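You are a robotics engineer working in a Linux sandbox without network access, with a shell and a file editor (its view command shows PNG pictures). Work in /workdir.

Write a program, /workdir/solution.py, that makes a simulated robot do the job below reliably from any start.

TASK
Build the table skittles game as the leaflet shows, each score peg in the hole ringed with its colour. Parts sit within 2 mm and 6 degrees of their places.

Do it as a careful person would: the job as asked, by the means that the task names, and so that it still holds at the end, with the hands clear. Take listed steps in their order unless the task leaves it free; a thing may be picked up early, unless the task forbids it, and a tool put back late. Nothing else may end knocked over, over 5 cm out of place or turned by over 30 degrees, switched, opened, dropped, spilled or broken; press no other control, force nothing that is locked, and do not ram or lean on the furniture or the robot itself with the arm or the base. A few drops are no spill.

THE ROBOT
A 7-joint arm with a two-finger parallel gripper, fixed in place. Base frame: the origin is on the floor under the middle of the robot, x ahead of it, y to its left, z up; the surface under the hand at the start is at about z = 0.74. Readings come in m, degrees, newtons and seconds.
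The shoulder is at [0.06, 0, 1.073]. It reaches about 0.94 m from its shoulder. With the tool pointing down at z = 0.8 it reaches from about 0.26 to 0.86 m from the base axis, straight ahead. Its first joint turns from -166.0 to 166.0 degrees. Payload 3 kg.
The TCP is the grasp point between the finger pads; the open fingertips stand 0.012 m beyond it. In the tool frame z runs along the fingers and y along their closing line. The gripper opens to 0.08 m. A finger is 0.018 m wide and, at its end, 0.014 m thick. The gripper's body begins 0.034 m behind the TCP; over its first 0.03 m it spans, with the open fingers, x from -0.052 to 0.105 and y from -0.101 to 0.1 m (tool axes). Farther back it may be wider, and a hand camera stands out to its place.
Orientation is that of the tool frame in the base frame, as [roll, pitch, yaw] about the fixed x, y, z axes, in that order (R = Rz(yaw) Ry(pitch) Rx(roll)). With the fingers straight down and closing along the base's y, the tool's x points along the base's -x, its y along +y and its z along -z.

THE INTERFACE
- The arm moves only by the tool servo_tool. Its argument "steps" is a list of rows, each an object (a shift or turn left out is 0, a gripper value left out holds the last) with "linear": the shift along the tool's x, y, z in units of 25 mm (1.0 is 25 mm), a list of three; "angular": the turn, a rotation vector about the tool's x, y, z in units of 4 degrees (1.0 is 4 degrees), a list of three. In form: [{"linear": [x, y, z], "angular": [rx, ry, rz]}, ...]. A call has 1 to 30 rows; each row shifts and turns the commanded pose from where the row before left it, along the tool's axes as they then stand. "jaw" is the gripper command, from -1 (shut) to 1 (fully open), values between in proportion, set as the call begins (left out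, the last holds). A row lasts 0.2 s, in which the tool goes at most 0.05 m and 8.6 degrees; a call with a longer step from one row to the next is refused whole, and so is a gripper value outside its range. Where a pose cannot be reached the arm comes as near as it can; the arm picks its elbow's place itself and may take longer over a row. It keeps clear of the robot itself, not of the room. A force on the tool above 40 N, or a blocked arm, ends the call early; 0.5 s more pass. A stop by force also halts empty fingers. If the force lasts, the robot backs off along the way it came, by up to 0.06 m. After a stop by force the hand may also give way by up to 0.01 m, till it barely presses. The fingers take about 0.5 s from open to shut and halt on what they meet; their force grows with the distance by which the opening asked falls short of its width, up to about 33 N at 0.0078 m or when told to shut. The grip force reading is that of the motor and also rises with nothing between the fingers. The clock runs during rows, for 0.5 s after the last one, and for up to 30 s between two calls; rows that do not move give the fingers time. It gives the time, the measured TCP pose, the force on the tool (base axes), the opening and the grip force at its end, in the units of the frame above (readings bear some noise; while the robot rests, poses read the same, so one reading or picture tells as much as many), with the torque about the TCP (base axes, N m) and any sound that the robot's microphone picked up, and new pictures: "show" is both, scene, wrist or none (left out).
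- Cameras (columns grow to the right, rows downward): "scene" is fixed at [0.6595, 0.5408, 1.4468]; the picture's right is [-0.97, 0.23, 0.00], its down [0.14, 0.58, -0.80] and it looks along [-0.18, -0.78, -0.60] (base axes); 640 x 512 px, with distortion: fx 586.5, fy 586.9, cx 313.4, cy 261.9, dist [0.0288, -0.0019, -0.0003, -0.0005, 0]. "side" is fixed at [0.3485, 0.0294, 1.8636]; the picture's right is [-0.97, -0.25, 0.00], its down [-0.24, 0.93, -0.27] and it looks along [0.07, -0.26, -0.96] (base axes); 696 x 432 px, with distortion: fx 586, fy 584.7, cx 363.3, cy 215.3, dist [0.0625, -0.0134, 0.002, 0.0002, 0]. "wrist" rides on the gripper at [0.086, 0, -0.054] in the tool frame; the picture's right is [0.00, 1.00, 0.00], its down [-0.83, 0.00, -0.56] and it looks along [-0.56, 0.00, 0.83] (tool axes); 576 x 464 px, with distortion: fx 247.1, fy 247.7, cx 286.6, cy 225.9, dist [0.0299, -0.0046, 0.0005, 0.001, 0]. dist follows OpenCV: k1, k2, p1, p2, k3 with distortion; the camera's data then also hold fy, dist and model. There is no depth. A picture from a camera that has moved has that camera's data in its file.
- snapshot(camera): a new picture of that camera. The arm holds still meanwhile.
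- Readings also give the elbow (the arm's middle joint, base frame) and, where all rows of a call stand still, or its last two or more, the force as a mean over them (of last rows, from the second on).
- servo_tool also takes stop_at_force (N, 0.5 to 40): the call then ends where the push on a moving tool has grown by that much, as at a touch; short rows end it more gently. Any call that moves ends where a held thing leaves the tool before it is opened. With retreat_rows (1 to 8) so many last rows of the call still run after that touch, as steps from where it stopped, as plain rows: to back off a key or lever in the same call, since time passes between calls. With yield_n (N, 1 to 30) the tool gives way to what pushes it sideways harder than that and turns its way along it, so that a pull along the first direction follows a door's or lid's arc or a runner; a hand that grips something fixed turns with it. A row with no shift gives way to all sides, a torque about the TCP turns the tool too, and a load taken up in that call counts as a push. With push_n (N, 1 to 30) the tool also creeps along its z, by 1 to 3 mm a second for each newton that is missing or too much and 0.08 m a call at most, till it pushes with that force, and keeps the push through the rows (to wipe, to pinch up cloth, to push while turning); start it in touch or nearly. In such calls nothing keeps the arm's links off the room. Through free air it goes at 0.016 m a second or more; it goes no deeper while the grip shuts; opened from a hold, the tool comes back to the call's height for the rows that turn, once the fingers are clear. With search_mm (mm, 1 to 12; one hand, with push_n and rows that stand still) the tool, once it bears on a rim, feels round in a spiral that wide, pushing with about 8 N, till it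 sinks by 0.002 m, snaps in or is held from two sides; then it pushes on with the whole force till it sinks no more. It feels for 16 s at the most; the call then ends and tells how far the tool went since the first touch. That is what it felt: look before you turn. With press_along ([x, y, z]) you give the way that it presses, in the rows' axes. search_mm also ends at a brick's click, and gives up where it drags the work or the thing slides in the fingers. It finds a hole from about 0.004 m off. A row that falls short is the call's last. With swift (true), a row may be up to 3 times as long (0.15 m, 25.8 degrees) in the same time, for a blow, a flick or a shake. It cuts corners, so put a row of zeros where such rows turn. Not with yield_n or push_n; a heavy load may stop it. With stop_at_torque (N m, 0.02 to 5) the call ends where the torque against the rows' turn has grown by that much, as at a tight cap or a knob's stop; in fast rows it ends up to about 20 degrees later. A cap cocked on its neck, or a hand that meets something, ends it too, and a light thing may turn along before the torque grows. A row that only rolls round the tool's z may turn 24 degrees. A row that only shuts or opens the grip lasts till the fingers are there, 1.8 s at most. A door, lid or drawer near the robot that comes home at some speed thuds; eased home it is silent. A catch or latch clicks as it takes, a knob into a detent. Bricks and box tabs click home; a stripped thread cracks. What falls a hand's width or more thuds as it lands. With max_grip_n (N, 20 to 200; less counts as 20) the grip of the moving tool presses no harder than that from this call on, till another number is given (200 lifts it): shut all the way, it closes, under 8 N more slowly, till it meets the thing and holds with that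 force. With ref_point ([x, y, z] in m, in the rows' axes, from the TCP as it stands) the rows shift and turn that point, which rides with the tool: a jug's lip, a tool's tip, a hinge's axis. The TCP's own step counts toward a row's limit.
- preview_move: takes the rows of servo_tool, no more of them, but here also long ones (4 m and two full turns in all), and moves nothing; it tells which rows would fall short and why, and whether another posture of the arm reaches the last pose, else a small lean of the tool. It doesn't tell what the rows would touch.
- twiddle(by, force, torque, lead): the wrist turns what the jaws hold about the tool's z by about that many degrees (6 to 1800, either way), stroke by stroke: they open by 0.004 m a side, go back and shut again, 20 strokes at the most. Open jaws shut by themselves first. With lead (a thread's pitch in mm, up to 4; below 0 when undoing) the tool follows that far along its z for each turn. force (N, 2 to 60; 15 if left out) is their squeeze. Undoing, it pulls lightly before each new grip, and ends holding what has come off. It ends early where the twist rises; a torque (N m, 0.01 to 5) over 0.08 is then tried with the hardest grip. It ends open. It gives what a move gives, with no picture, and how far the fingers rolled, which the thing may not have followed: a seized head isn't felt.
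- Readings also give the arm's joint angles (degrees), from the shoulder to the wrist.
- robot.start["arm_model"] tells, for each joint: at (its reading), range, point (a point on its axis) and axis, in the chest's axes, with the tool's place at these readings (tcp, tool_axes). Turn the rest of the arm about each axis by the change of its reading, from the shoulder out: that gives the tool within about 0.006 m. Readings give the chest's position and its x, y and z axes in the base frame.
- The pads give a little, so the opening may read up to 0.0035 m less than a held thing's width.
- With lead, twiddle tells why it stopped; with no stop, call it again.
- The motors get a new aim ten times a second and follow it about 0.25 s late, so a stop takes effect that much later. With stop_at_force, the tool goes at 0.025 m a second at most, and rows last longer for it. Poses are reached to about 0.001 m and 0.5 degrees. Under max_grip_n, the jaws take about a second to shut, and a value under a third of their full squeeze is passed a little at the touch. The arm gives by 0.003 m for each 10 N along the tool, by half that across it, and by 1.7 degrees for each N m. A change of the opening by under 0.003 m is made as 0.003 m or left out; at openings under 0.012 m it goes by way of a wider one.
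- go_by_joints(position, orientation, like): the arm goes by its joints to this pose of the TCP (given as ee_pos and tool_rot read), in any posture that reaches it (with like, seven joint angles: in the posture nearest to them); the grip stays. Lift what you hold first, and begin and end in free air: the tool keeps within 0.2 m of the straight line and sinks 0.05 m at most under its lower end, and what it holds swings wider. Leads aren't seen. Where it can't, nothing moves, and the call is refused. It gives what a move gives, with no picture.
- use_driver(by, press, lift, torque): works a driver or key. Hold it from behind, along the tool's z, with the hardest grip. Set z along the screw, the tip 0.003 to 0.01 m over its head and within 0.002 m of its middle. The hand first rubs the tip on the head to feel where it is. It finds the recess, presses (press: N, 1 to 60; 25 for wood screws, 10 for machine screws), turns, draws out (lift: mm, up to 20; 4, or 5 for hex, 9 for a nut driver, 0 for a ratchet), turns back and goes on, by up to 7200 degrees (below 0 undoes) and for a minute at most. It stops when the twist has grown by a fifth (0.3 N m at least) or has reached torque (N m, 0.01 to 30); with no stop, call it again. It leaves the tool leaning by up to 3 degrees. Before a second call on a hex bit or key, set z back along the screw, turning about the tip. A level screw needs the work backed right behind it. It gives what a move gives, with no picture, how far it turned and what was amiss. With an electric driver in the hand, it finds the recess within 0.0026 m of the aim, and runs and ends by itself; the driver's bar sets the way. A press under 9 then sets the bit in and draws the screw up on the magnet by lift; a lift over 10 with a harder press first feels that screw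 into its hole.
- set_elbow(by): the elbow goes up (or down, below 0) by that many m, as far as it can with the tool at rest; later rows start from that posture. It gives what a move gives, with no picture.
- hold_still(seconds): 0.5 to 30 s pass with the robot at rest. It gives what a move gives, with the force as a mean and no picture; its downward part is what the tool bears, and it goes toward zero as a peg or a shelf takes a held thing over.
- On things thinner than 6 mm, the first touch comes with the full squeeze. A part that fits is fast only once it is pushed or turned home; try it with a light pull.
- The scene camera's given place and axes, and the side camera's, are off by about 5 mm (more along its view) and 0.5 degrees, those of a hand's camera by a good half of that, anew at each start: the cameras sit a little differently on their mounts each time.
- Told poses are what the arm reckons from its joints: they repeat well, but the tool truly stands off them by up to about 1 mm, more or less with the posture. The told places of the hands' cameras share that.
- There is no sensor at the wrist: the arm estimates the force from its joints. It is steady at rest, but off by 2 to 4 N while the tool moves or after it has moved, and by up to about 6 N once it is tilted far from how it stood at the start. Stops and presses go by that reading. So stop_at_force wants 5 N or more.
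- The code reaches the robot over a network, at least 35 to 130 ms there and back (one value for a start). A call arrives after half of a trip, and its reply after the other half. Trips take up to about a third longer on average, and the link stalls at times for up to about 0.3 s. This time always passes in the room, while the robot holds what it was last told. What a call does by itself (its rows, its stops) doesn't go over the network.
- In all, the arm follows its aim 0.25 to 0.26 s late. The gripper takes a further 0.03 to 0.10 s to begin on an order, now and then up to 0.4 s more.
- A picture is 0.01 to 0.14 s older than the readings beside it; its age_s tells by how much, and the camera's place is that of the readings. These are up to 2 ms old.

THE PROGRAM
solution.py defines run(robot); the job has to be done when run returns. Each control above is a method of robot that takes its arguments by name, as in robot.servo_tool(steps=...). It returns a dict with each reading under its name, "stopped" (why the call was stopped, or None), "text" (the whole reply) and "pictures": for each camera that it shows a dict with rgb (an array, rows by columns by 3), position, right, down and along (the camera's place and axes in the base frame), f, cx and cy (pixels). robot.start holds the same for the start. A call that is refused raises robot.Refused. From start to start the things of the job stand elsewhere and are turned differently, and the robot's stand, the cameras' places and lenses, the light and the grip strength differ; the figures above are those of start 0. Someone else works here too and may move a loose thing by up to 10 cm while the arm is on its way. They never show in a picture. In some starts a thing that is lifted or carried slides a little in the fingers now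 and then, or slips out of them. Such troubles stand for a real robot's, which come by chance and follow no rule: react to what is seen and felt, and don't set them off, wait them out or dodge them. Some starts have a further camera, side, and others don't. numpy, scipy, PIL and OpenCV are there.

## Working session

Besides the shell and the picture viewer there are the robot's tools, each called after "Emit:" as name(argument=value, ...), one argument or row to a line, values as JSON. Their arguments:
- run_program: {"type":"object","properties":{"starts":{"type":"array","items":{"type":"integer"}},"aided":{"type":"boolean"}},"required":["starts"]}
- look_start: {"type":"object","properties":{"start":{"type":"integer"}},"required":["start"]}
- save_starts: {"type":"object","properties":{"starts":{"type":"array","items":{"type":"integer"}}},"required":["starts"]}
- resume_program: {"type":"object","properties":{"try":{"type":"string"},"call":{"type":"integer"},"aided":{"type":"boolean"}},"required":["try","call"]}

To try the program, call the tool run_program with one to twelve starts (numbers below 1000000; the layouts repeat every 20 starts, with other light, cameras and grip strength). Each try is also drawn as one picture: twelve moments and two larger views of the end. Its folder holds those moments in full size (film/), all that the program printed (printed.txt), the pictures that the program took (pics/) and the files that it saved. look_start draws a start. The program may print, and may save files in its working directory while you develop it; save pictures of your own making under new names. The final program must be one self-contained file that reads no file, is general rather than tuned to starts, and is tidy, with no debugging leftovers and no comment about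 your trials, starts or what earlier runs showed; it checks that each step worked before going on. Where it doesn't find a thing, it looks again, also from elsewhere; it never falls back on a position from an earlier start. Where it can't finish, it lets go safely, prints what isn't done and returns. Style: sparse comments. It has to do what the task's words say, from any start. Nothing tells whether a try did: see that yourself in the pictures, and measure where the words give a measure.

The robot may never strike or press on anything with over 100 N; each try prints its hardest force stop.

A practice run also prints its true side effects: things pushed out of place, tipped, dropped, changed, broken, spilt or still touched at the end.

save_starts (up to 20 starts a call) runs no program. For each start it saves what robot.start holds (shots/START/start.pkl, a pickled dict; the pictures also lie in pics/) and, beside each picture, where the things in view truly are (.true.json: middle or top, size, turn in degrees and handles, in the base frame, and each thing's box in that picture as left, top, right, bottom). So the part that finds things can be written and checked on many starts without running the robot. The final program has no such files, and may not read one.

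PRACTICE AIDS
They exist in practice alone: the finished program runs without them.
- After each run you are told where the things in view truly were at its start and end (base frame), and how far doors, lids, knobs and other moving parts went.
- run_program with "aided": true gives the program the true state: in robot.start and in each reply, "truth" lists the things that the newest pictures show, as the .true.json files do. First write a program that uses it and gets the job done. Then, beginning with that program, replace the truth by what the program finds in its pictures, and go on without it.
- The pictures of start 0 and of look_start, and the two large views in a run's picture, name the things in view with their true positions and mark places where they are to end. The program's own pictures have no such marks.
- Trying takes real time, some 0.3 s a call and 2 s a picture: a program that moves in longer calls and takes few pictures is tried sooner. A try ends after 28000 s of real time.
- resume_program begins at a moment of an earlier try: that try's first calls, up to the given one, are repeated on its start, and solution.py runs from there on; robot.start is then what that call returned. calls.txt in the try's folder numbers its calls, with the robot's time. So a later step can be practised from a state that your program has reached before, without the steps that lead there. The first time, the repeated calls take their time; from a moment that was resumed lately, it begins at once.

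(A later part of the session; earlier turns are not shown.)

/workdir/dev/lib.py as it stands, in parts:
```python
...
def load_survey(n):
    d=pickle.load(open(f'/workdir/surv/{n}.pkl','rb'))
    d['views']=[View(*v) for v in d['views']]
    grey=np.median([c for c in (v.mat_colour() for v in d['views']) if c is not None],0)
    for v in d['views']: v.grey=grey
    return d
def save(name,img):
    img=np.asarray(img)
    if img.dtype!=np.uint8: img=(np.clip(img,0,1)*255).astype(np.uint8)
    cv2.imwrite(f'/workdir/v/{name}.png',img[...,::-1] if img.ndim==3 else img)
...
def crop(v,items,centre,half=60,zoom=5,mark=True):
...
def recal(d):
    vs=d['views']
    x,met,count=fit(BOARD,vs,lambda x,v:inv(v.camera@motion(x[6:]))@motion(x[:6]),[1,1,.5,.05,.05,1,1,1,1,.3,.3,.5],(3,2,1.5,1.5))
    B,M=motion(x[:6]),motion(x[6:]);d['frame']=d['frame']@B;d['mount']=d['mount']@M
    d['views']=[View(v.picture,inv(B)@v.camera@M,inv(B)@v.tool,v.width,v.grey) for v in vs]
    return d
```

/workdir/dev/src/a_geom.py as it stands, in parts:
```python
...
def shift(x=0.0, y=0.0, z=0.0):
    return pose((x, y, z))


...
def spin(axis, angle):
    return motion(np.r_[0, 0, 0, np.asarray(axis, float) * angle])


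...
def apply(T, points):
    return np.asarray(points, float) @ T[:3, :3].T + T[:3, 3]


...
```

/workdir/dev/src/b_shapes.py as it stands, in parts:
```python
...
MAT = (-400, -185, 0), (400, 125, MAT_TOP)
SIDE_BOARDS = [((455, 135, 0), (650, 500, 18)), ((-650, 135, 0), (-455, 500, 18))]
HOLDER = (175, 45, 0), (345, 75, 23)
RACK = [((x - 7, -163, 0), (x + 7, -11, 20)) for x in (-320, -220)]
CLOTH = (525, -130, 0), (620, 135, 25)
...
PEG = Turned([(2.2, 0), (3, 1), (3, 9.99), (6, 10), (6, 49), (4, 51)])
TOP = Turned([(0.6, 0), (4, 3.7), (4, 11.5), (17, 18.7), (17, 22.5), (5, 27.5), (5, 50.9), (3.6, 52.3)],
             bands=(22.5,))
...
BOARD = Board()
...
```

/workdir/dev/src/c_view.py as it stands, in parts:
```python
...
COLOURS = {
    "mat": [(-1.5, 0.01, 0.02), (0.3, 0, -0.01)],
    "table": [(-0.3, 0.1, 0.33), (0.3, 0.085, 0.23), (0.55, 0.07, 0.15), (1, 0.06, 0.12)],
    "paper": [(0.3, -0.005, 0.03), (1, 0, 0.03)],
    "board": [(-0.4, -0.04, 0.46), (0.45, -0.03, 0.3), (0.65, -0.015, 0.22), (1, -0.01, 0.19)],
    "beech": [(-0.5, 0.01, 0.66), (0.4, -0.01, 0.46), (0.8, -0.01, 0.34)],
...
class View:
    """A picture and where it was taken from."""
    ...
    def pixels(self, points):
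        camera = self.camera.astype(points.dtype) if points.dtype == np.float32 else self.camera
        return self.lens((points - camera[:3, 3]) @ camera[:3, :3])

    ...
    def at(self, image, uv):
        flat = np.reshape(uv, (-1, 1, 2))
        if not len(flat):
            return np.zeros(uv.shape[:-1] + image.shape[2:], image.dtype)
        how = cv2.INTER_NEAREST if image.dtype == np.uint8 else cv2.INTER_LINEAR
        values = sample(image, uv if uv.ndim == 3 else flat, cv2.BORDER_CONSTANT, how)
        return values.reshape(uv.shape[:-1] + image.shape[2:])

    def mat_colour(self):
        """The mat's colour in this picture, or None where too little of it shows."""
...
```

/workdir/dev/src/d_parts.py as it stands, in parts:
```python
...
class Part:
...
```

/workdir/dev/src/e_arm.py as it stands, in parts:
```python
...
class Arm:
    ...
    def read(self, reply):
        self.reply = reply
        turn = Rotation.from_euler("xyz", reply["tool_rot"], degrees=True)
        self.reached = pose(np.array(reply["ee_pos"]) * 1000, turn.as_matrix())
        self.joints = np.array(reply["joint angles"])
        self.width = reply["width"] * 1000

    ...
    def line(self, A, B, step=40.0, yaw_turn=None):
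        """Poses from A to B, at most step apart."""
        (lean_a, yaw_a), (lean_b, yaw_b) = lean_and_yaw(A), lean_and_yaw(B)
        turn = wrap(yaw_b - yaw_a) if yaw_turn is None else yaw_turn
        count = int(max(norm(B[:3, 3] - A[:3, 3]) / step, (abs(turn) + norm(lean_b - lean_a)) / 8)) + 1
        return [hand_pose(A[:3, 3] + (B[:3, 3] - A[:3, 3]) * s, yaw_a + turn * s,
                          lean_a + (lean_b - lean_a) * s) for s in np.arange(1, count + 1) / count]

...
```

View /workdir/v/a.png

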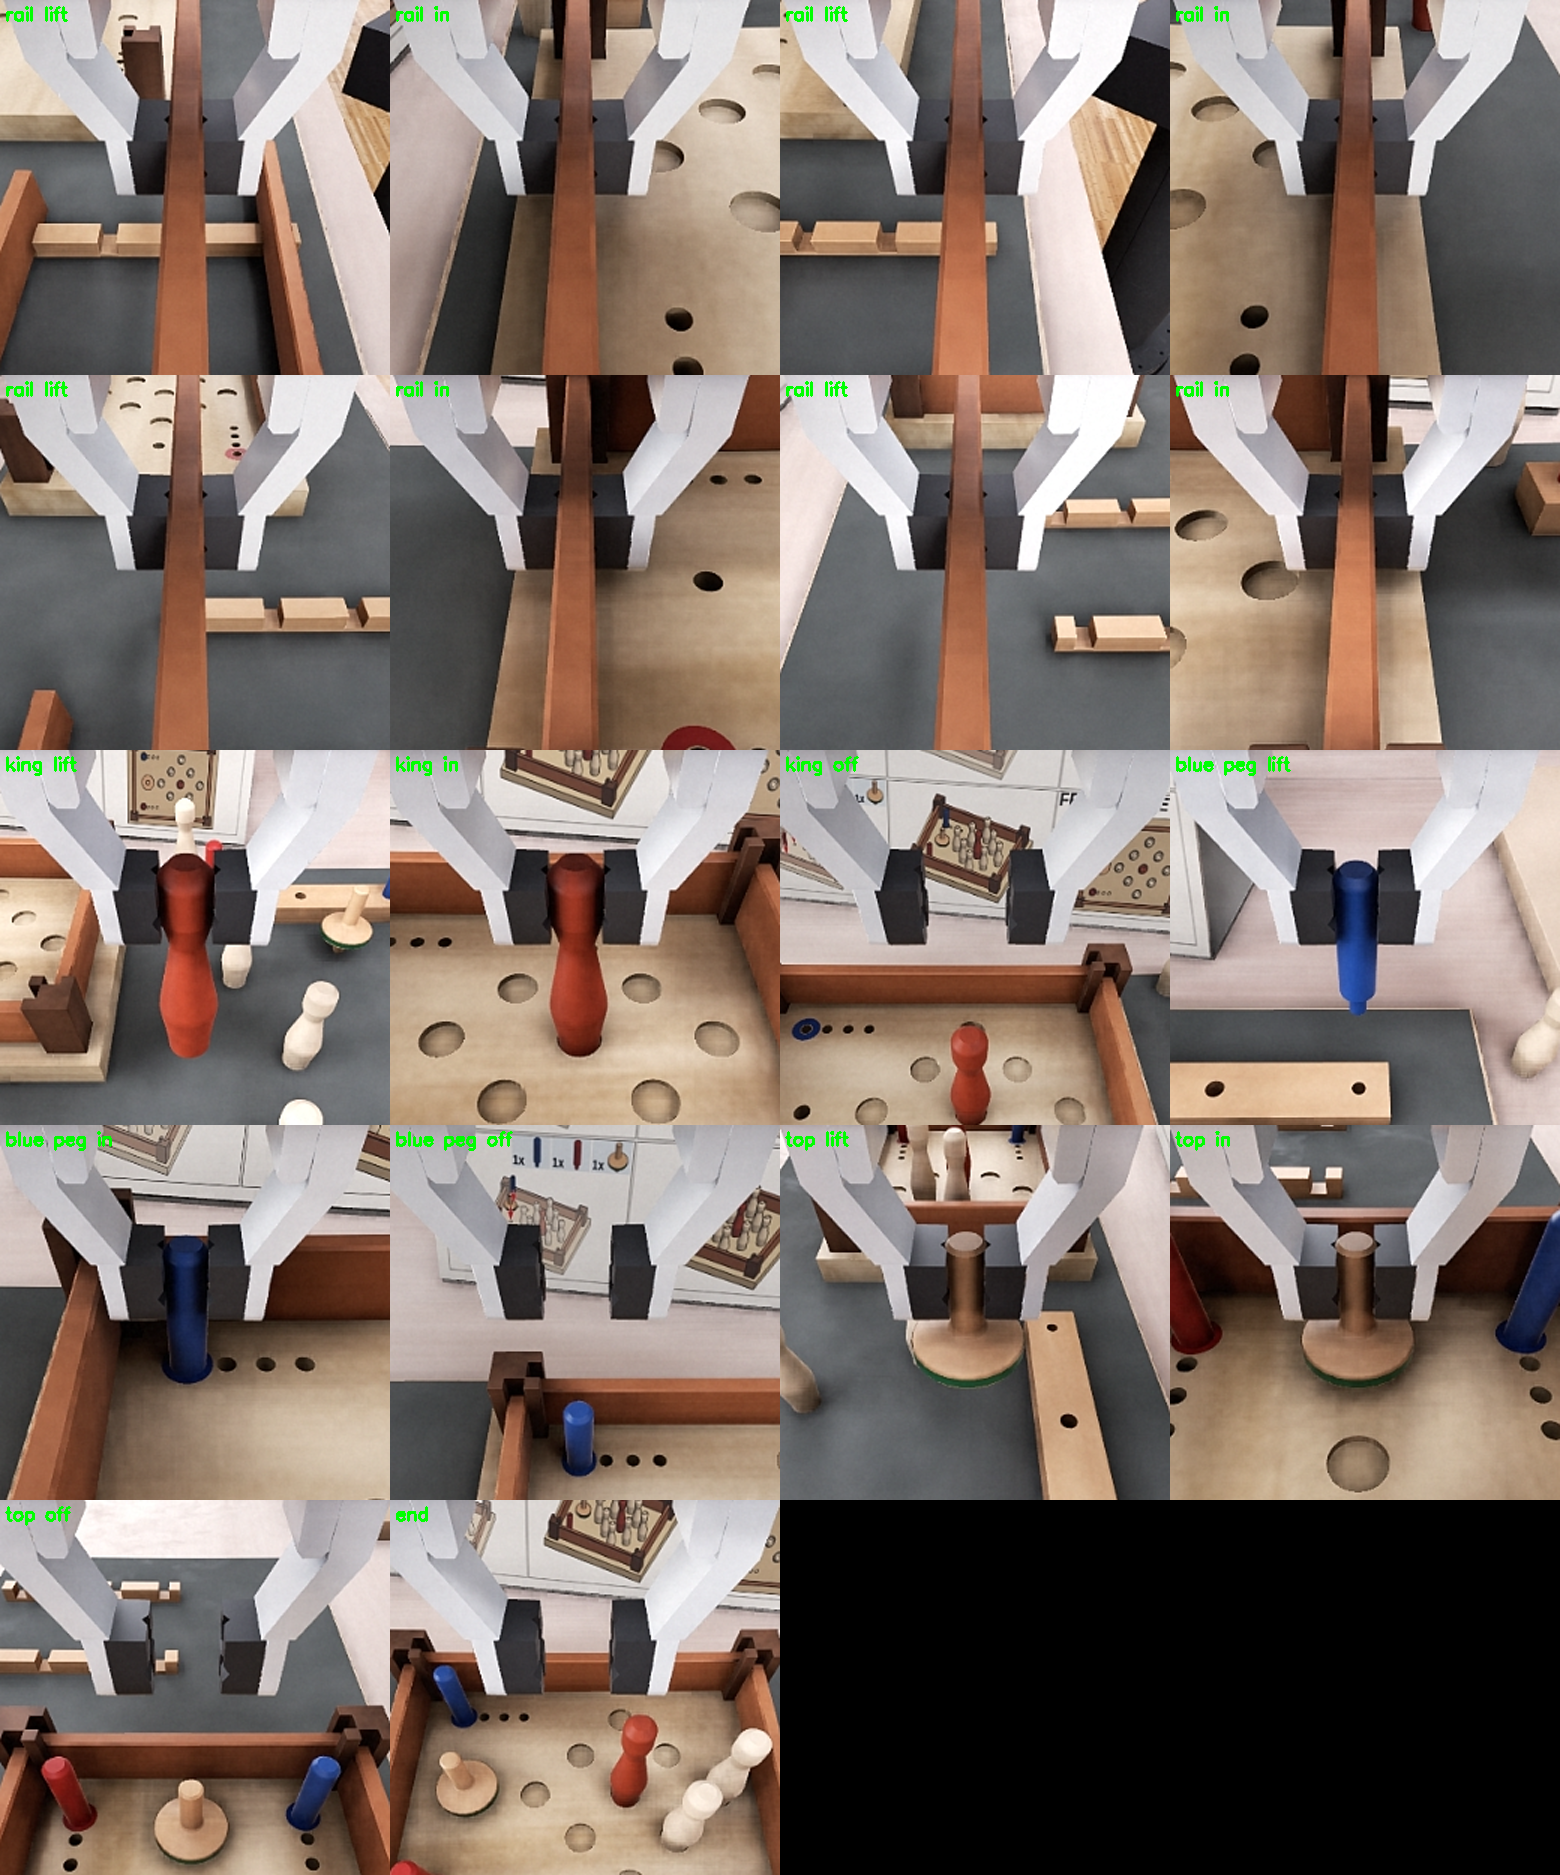

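```bash
cd /workdir; cat > dev/t_col5.py <<'E'
exec(open('/workdir/dev/lib.py').read())
def feats(v,pts):
    uv=v.pixels(pts);ok=v.at(v.free,uv)>0
    mat,grey=v.mat_colour(),v.grey
    if mat is not None: grey=grey*np.clip(mat[1]/grey[1],.7,1.4)
    r,g,b=np.log((v.at(cv2.GaussianBlur(v.rgb,(0,0),.8),uv)[ok]+.03)/(grey+.03)).T
    return np.c_[(r+g+b)/3,r-2*g+b,r-b]
def res(f,name):
    k=np.array(COLOURS[name]);return np.median(np.c_[f[:,0],f[:,1]-np.interp(f[:,0],k[:,0],k[:,1]),f[:,2]-np.interp(f[:,0],k[:,0],k[:,2])],0)
def grid(x0,x1,y0,y1,z,s=6):
    x,y=np.meshgrid(np.arange(x0,x1,s),np.arange(y0,y1,s));return np.c_[x.ravel(),y.ravel(),np.full(x.size,z)].astype(float)
R=[]
for n in range(20):
    d=recal(load_survey(n));w=pickle.load(open(f'/workdir/surv/w{n}.pkl','rb'));vs=d['views']
    parts=[Part(*p) for p in w['parts']]
    iv=np.array([apply(p.pose,[0,0,z]) for p in parts if p.name=='skittle' for z in (10,20,28,52)])
    tp=np.array([apply(p.pose,[0,0,z]) for p in parts if p.name=='top' for z in (26,28,32,40,45)]+[[260,52,23.]])
    row=[res(np.vstack([feats(v,p) for v in vs]),nm) for nm,p in (('board',grid(-110,110,-90,90,27)),('table',grid(-400,400,-218,-192,0)),('beech',grid(200,320,50,72,23)),('ivory',iv),('beech',tp))]
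    R.append(np.concatenate(row));print(n,*row,vs[0].grey)
R=np.array(R);print(np.corrcoef(R[:,2::3].T));print(np.corrcoef(R[:,1::3].T));print(R.mean(0));print(R.std(0))
E
python3 dev/t_col5.py; python3 - <<'E'
import pickle,numpy as np
w=pickle.load(open('/workdir/surv/w0.pkl','rb'));m=w['start']['arm_model']
for k in m: print(k,np.round(m[k],3).tolist())
E
```

```text
0 [ 0.73 -0.01  0.01] [ 0.77 -0.02 -0.01] [ 0.62 -0.02 -0.01] [ 0.7  -0.02  0.02] [ 0.51 -0.01  0.01] [0.36 0.37 0.38]
1 [ 0.7  -0.02 -0.05] [ 0.72 -0.01 -0.06] [ 0.54 -0.02 -0.06] [ 0.63 -0.01 -0.02] [ 0.53 -0.02 -0.03] [0.43 0.42 0.41]
2 [ 0.69 -0.01  0.04] [ 0.73 -0.02  0.03] [ 0.58 -0.   -0.01] [ 0.61 -0.01  0.04] [ 0.44 -0.    0.03] [0.37 0.38 0.41]
3 [ 0.78 -0.01  0.01] [ 0.79 -0.01 -0.03] [ 0.6  -0.02  0.02] [ 0.65 -0.01  0.02] [ 0.56 -0.01  0.03] [0.32 0.34 0.34]
4 [0.76 0.   0.02] [ 0.8 -0.  -0. ] [ 0.59 -0.    0.04] [ 0.73 -0.    0.04] [0.37 0.01 0.11] [0.31 0.33 0.35]
5 [ 0.69  0.01 -0.01] [ 0.72 -0.01 -0.02] [ 0.55 -0.   -0.05] [ 0.62 -0.   -0.  ] [ 0.54  0.   -0.05] [0.39 0.42 0.43]
6 [ 0.66  0.02 -0.07] [ 0.69  0.02 -0.07] [ 0.54  0.01 -0.11] [ 0.6   0.01 -0.05] [ 0.59  0.02 -0.13] [0.44 0.45 0.44]
7 [ 0.68  0.01 -0.01] [ 0.69 -0.01 -0.02] [ 0.54 -0.   -0.04] [ 0.59 -0.   -0.01] [ 0.41 -0.01 -0.01] [0.37 0.39 0.39]
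8 [ 0.68 -0.01 -0.  ] [ 0.76 -0.02 -0.01] [ 0.53 -0.   -0.04] [ 0.6  -0.01  0.02] [ 0.54 -0.01 -0.02] [0.41 0.44 0.47]
9 [ 0.75 -0.01  0.02] [ 0.77 -0.01 -0.  ] [ 0.6  -0.01  0.01] [ 0.71 -0.01  0.02] [0.5  0.   0.03] [0.33 0.35 0.38]
10 [ 0.66  0.01 -0.06] [ 0.72 -0.01 -0.06] [ 0.53 -0.01 -0.1 ] [ 0.56 -0.01 -0.05] [ 0.53 -0.01 -0.11] [0.41 0.41 0.4 ]
11 [ 0.64  0.01 -0.03] [ 0.69 -0.01 -0.03] [ 0.52  0.   -0.08] [ 0.58  0.01 -0.01] [ 0.43 -0.   -0.02] [0.44 0.48 0.49]
12 [0.71 0.02 0.04] [0.77 0.02 0.03] [0.61 0.02 0.01] [0.78 0.02 0.04] [0.46 0.02 0.09] [0.32 0.36 0.37]
13 [0.72 0.01 0.01] [ 0.73  0.01 -0.02] [ 0.59  0.   -0.01] [0.66 0.01 0.02] [0.56 0.   0.  ] [0.34 0.39 0.4 ]
14 [ 0.65  0.01 -0.01] [ 0.69 -0.01 -0.02] [ 0.5   0.   -0.06] [ 0.54  0.   -0.  ] [ 0.29 -0.01  0.03] [0.36 0.4  0.42]
15 [0.74 0.01 0.01] [ 0.75  0.01 -0.02] [ 0.58 -0.01  0.02] [0.74 0.01 0.  ] [ 0.5  -0.    0.03] [0.33 0.35 0.35]
16 [ 0.79 -0.    0.05] [0.81 0.01 0.01] [0.62 0.01 0.1 ] [0.8  0.   0.06] [0.39 0.01 0.17] [0.3  0.31 0.32]
17 [ 0.68  0.01 -0.03] [ 0.71  0.   -0.05] [ 0.53 -0.01 -0.04] [ 0.64  0.01 -0.02] [ 0.52  0.01 -0.05] [0.39 0.4  0.39]
18 [ 0.67  0.01 -0.02] [ 0.7  -0.   -0.02] [ 0.56  0.01 -0.06] [ 0.61  0.   -0.  ] [0.32 0.   0.03] [0.36 0.38 0.39]
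19 [ 0.63 -0.   -0.04] [ 0.68 -0.02 -0.04] [ 0.51 -0.01 -0.1 ] [ 0.55 -0.01 -0.04] [ 0.25 -0.01  0.05] [0.37 0.4  0.44]
[[1.   0.92 0.9  0.98 0.81]
 [0.92 1.   0.7  0.91 0.74]
 [0.9  0.7  1.   0.89 0.78]
 [0.98 0.91 0.89 1.   0.8 ]
 [0.81 0.74 0.78 0.8  1.  ]]
[[1.   0.72 0.82 0.92 0.66]
 [0.72 1.   0.68 0.86 0.75]
 [0.82 0.68 1.   0.85 0.73]
 [0.92 0.86 0.85 1.   0.69]
 [0.66 0.75 0.73 0.69 1.  ]]
[ 0.7   0.   -0.01  0.73 -0.01 -0.02  0.56 -0.   -0.03  0.65 -0.    0.    0.46 -0.    0.01]
[0.05 0.01 0.03 0.04 0.01 0.03 0.04 0.01 0.05 0.07 0.01 0.03 0.09 0.01 0.07]
at [-77.25, -6.6, -1.53, 123.68, -0.21, 62.9, -78.72]
range [[-164.0, 164.0], [-99.0, 99.0], [-164.0, 164.0], [6.0, 174.0], [-164.0, 164.0], [-33.0, 179.0], [-209.0, 119.0]]
point [[0.06, 0.0, 0.0], [0.06, 0.0, 0.0], [0.052, 0.035, 0.314], [0.068, -0.045, 0.323], [0.142, -0.417, 0.222], [0.142, -0.417, 0.222], [0.159, -0.503, 0.115]]
axis [[0.0, 0.0, 1.0], [0.975, 0.221, 0.0], [-0.025, 0.112, 0.993], [0.981, 0.195, 0.003], [0.175, -0.873, -0.455], [0.98, 0.196, -0.0], [-0.0, -0.0, -1.0]]Traceback (most recent call last):
  File "<stdin>", line 3, in <module>
    return _wrapfunc(a, 'round', decimals=decimals, out=out)
    return _wrapit(obj, method, *args, **kwds)
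    result = getattr(arr, method)(*args, **kwds)
numpy._core._exceptions._UFuncOutputCastingError: Cannot cast ufunc 'multiply' output from dtype('float64') to dtype('bool') with casting rule 'same_kind'
```

```bash
cd /workdir; cp -r dev/src dev/src_old; python3 - <<'E'
import pickle,numpy as np,glob
exec(open('/workdir/dev/lib.py').read())
P=[]
for n in range(20):
    w=pickle.load(open(f'/workdir/surv/w{n}.pkl','rb'))
    P+=[(Part(*p).middle,p[0],n) for p in w['parts']]
M=np.array([p[0] for p in P]);print(M.min(0),M.max(0))
print([(p[1],p[2],p[0][:2].round()) for p in P if p[0][1]>150])
im=np.full((600,1200,3),255,np.uint8)
for lo,hi in [MAT,HOLDER,*RACK,CLOTH,(BOARD.low,BOARD.high),*SIDE_BOARDS]: cv2.rectangle(im,(int(600+lo[0]),int(330-lo[1])),(int(600+hi[0]),int(330-hi[1])),(150,150,150))
for m,nm,n in P: cv2.circle(im,(int(600+m[0]),int(330-m[1])),3,{'post':(80,40,0),'skittle':(0,160,0),'king':(255,0,0),'top':(0,0,255)}.get(nm,(255,150,0)),-1)
for n in range(20):
    L=pickle.load(open(f'/workdir/surv/w{n}.pkl','rb'))['leaflet']
    if L is not None:
        a,b=apply(L,[[-210,0,0],[210,0,0]]);cv2.line(im,(int(600+a[0]),int(330-a[1])),(int(600+b[0]),int(330-b[1])),(200,0,200))
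save('a',im)
d=load_survey(0);v=d['views'][0]
L=pickle.load(open(glob.glob('/workdir/runs/014*/log.pkl')[0],'rb'))
ims=[]
for tag,p,c,t,w in L:
    if tag in('blue peg lift','red peg lift','top lift'):
        v=View(p,c,t,w);S=TOP if 'top' in tag else PEG;h=45 if 'top' in tag else 46
        T=t@shift(0,.25,h)@spin(X,180)
        ims.append(crop(v,[(S,T)],apply(T,[0,0,18]),45,5))
save('b',np.hstack(ims))
E
```

```text
[-447.9  -194.57    4.35] [493.18 187.47  45.75]
[('skittle', 3, array([360., 183.])), ('post', 4, array([-156.,  175.])), ('skittle', 8, array([199., 186.])), ('skittle', 8, array([363., 167.])), ('post', 10, array([-281.,  174.])), ('post', 12, array([-231.,  158.])), ('post', 14, array([-316.,  179.])), ('skittle', 14, array([171., 170.])), ('skittle', 17, array([309., 178.])), ('post', 18, array([-258.,  159.])), ('skittle', 19, array([349., 187.]))]
```

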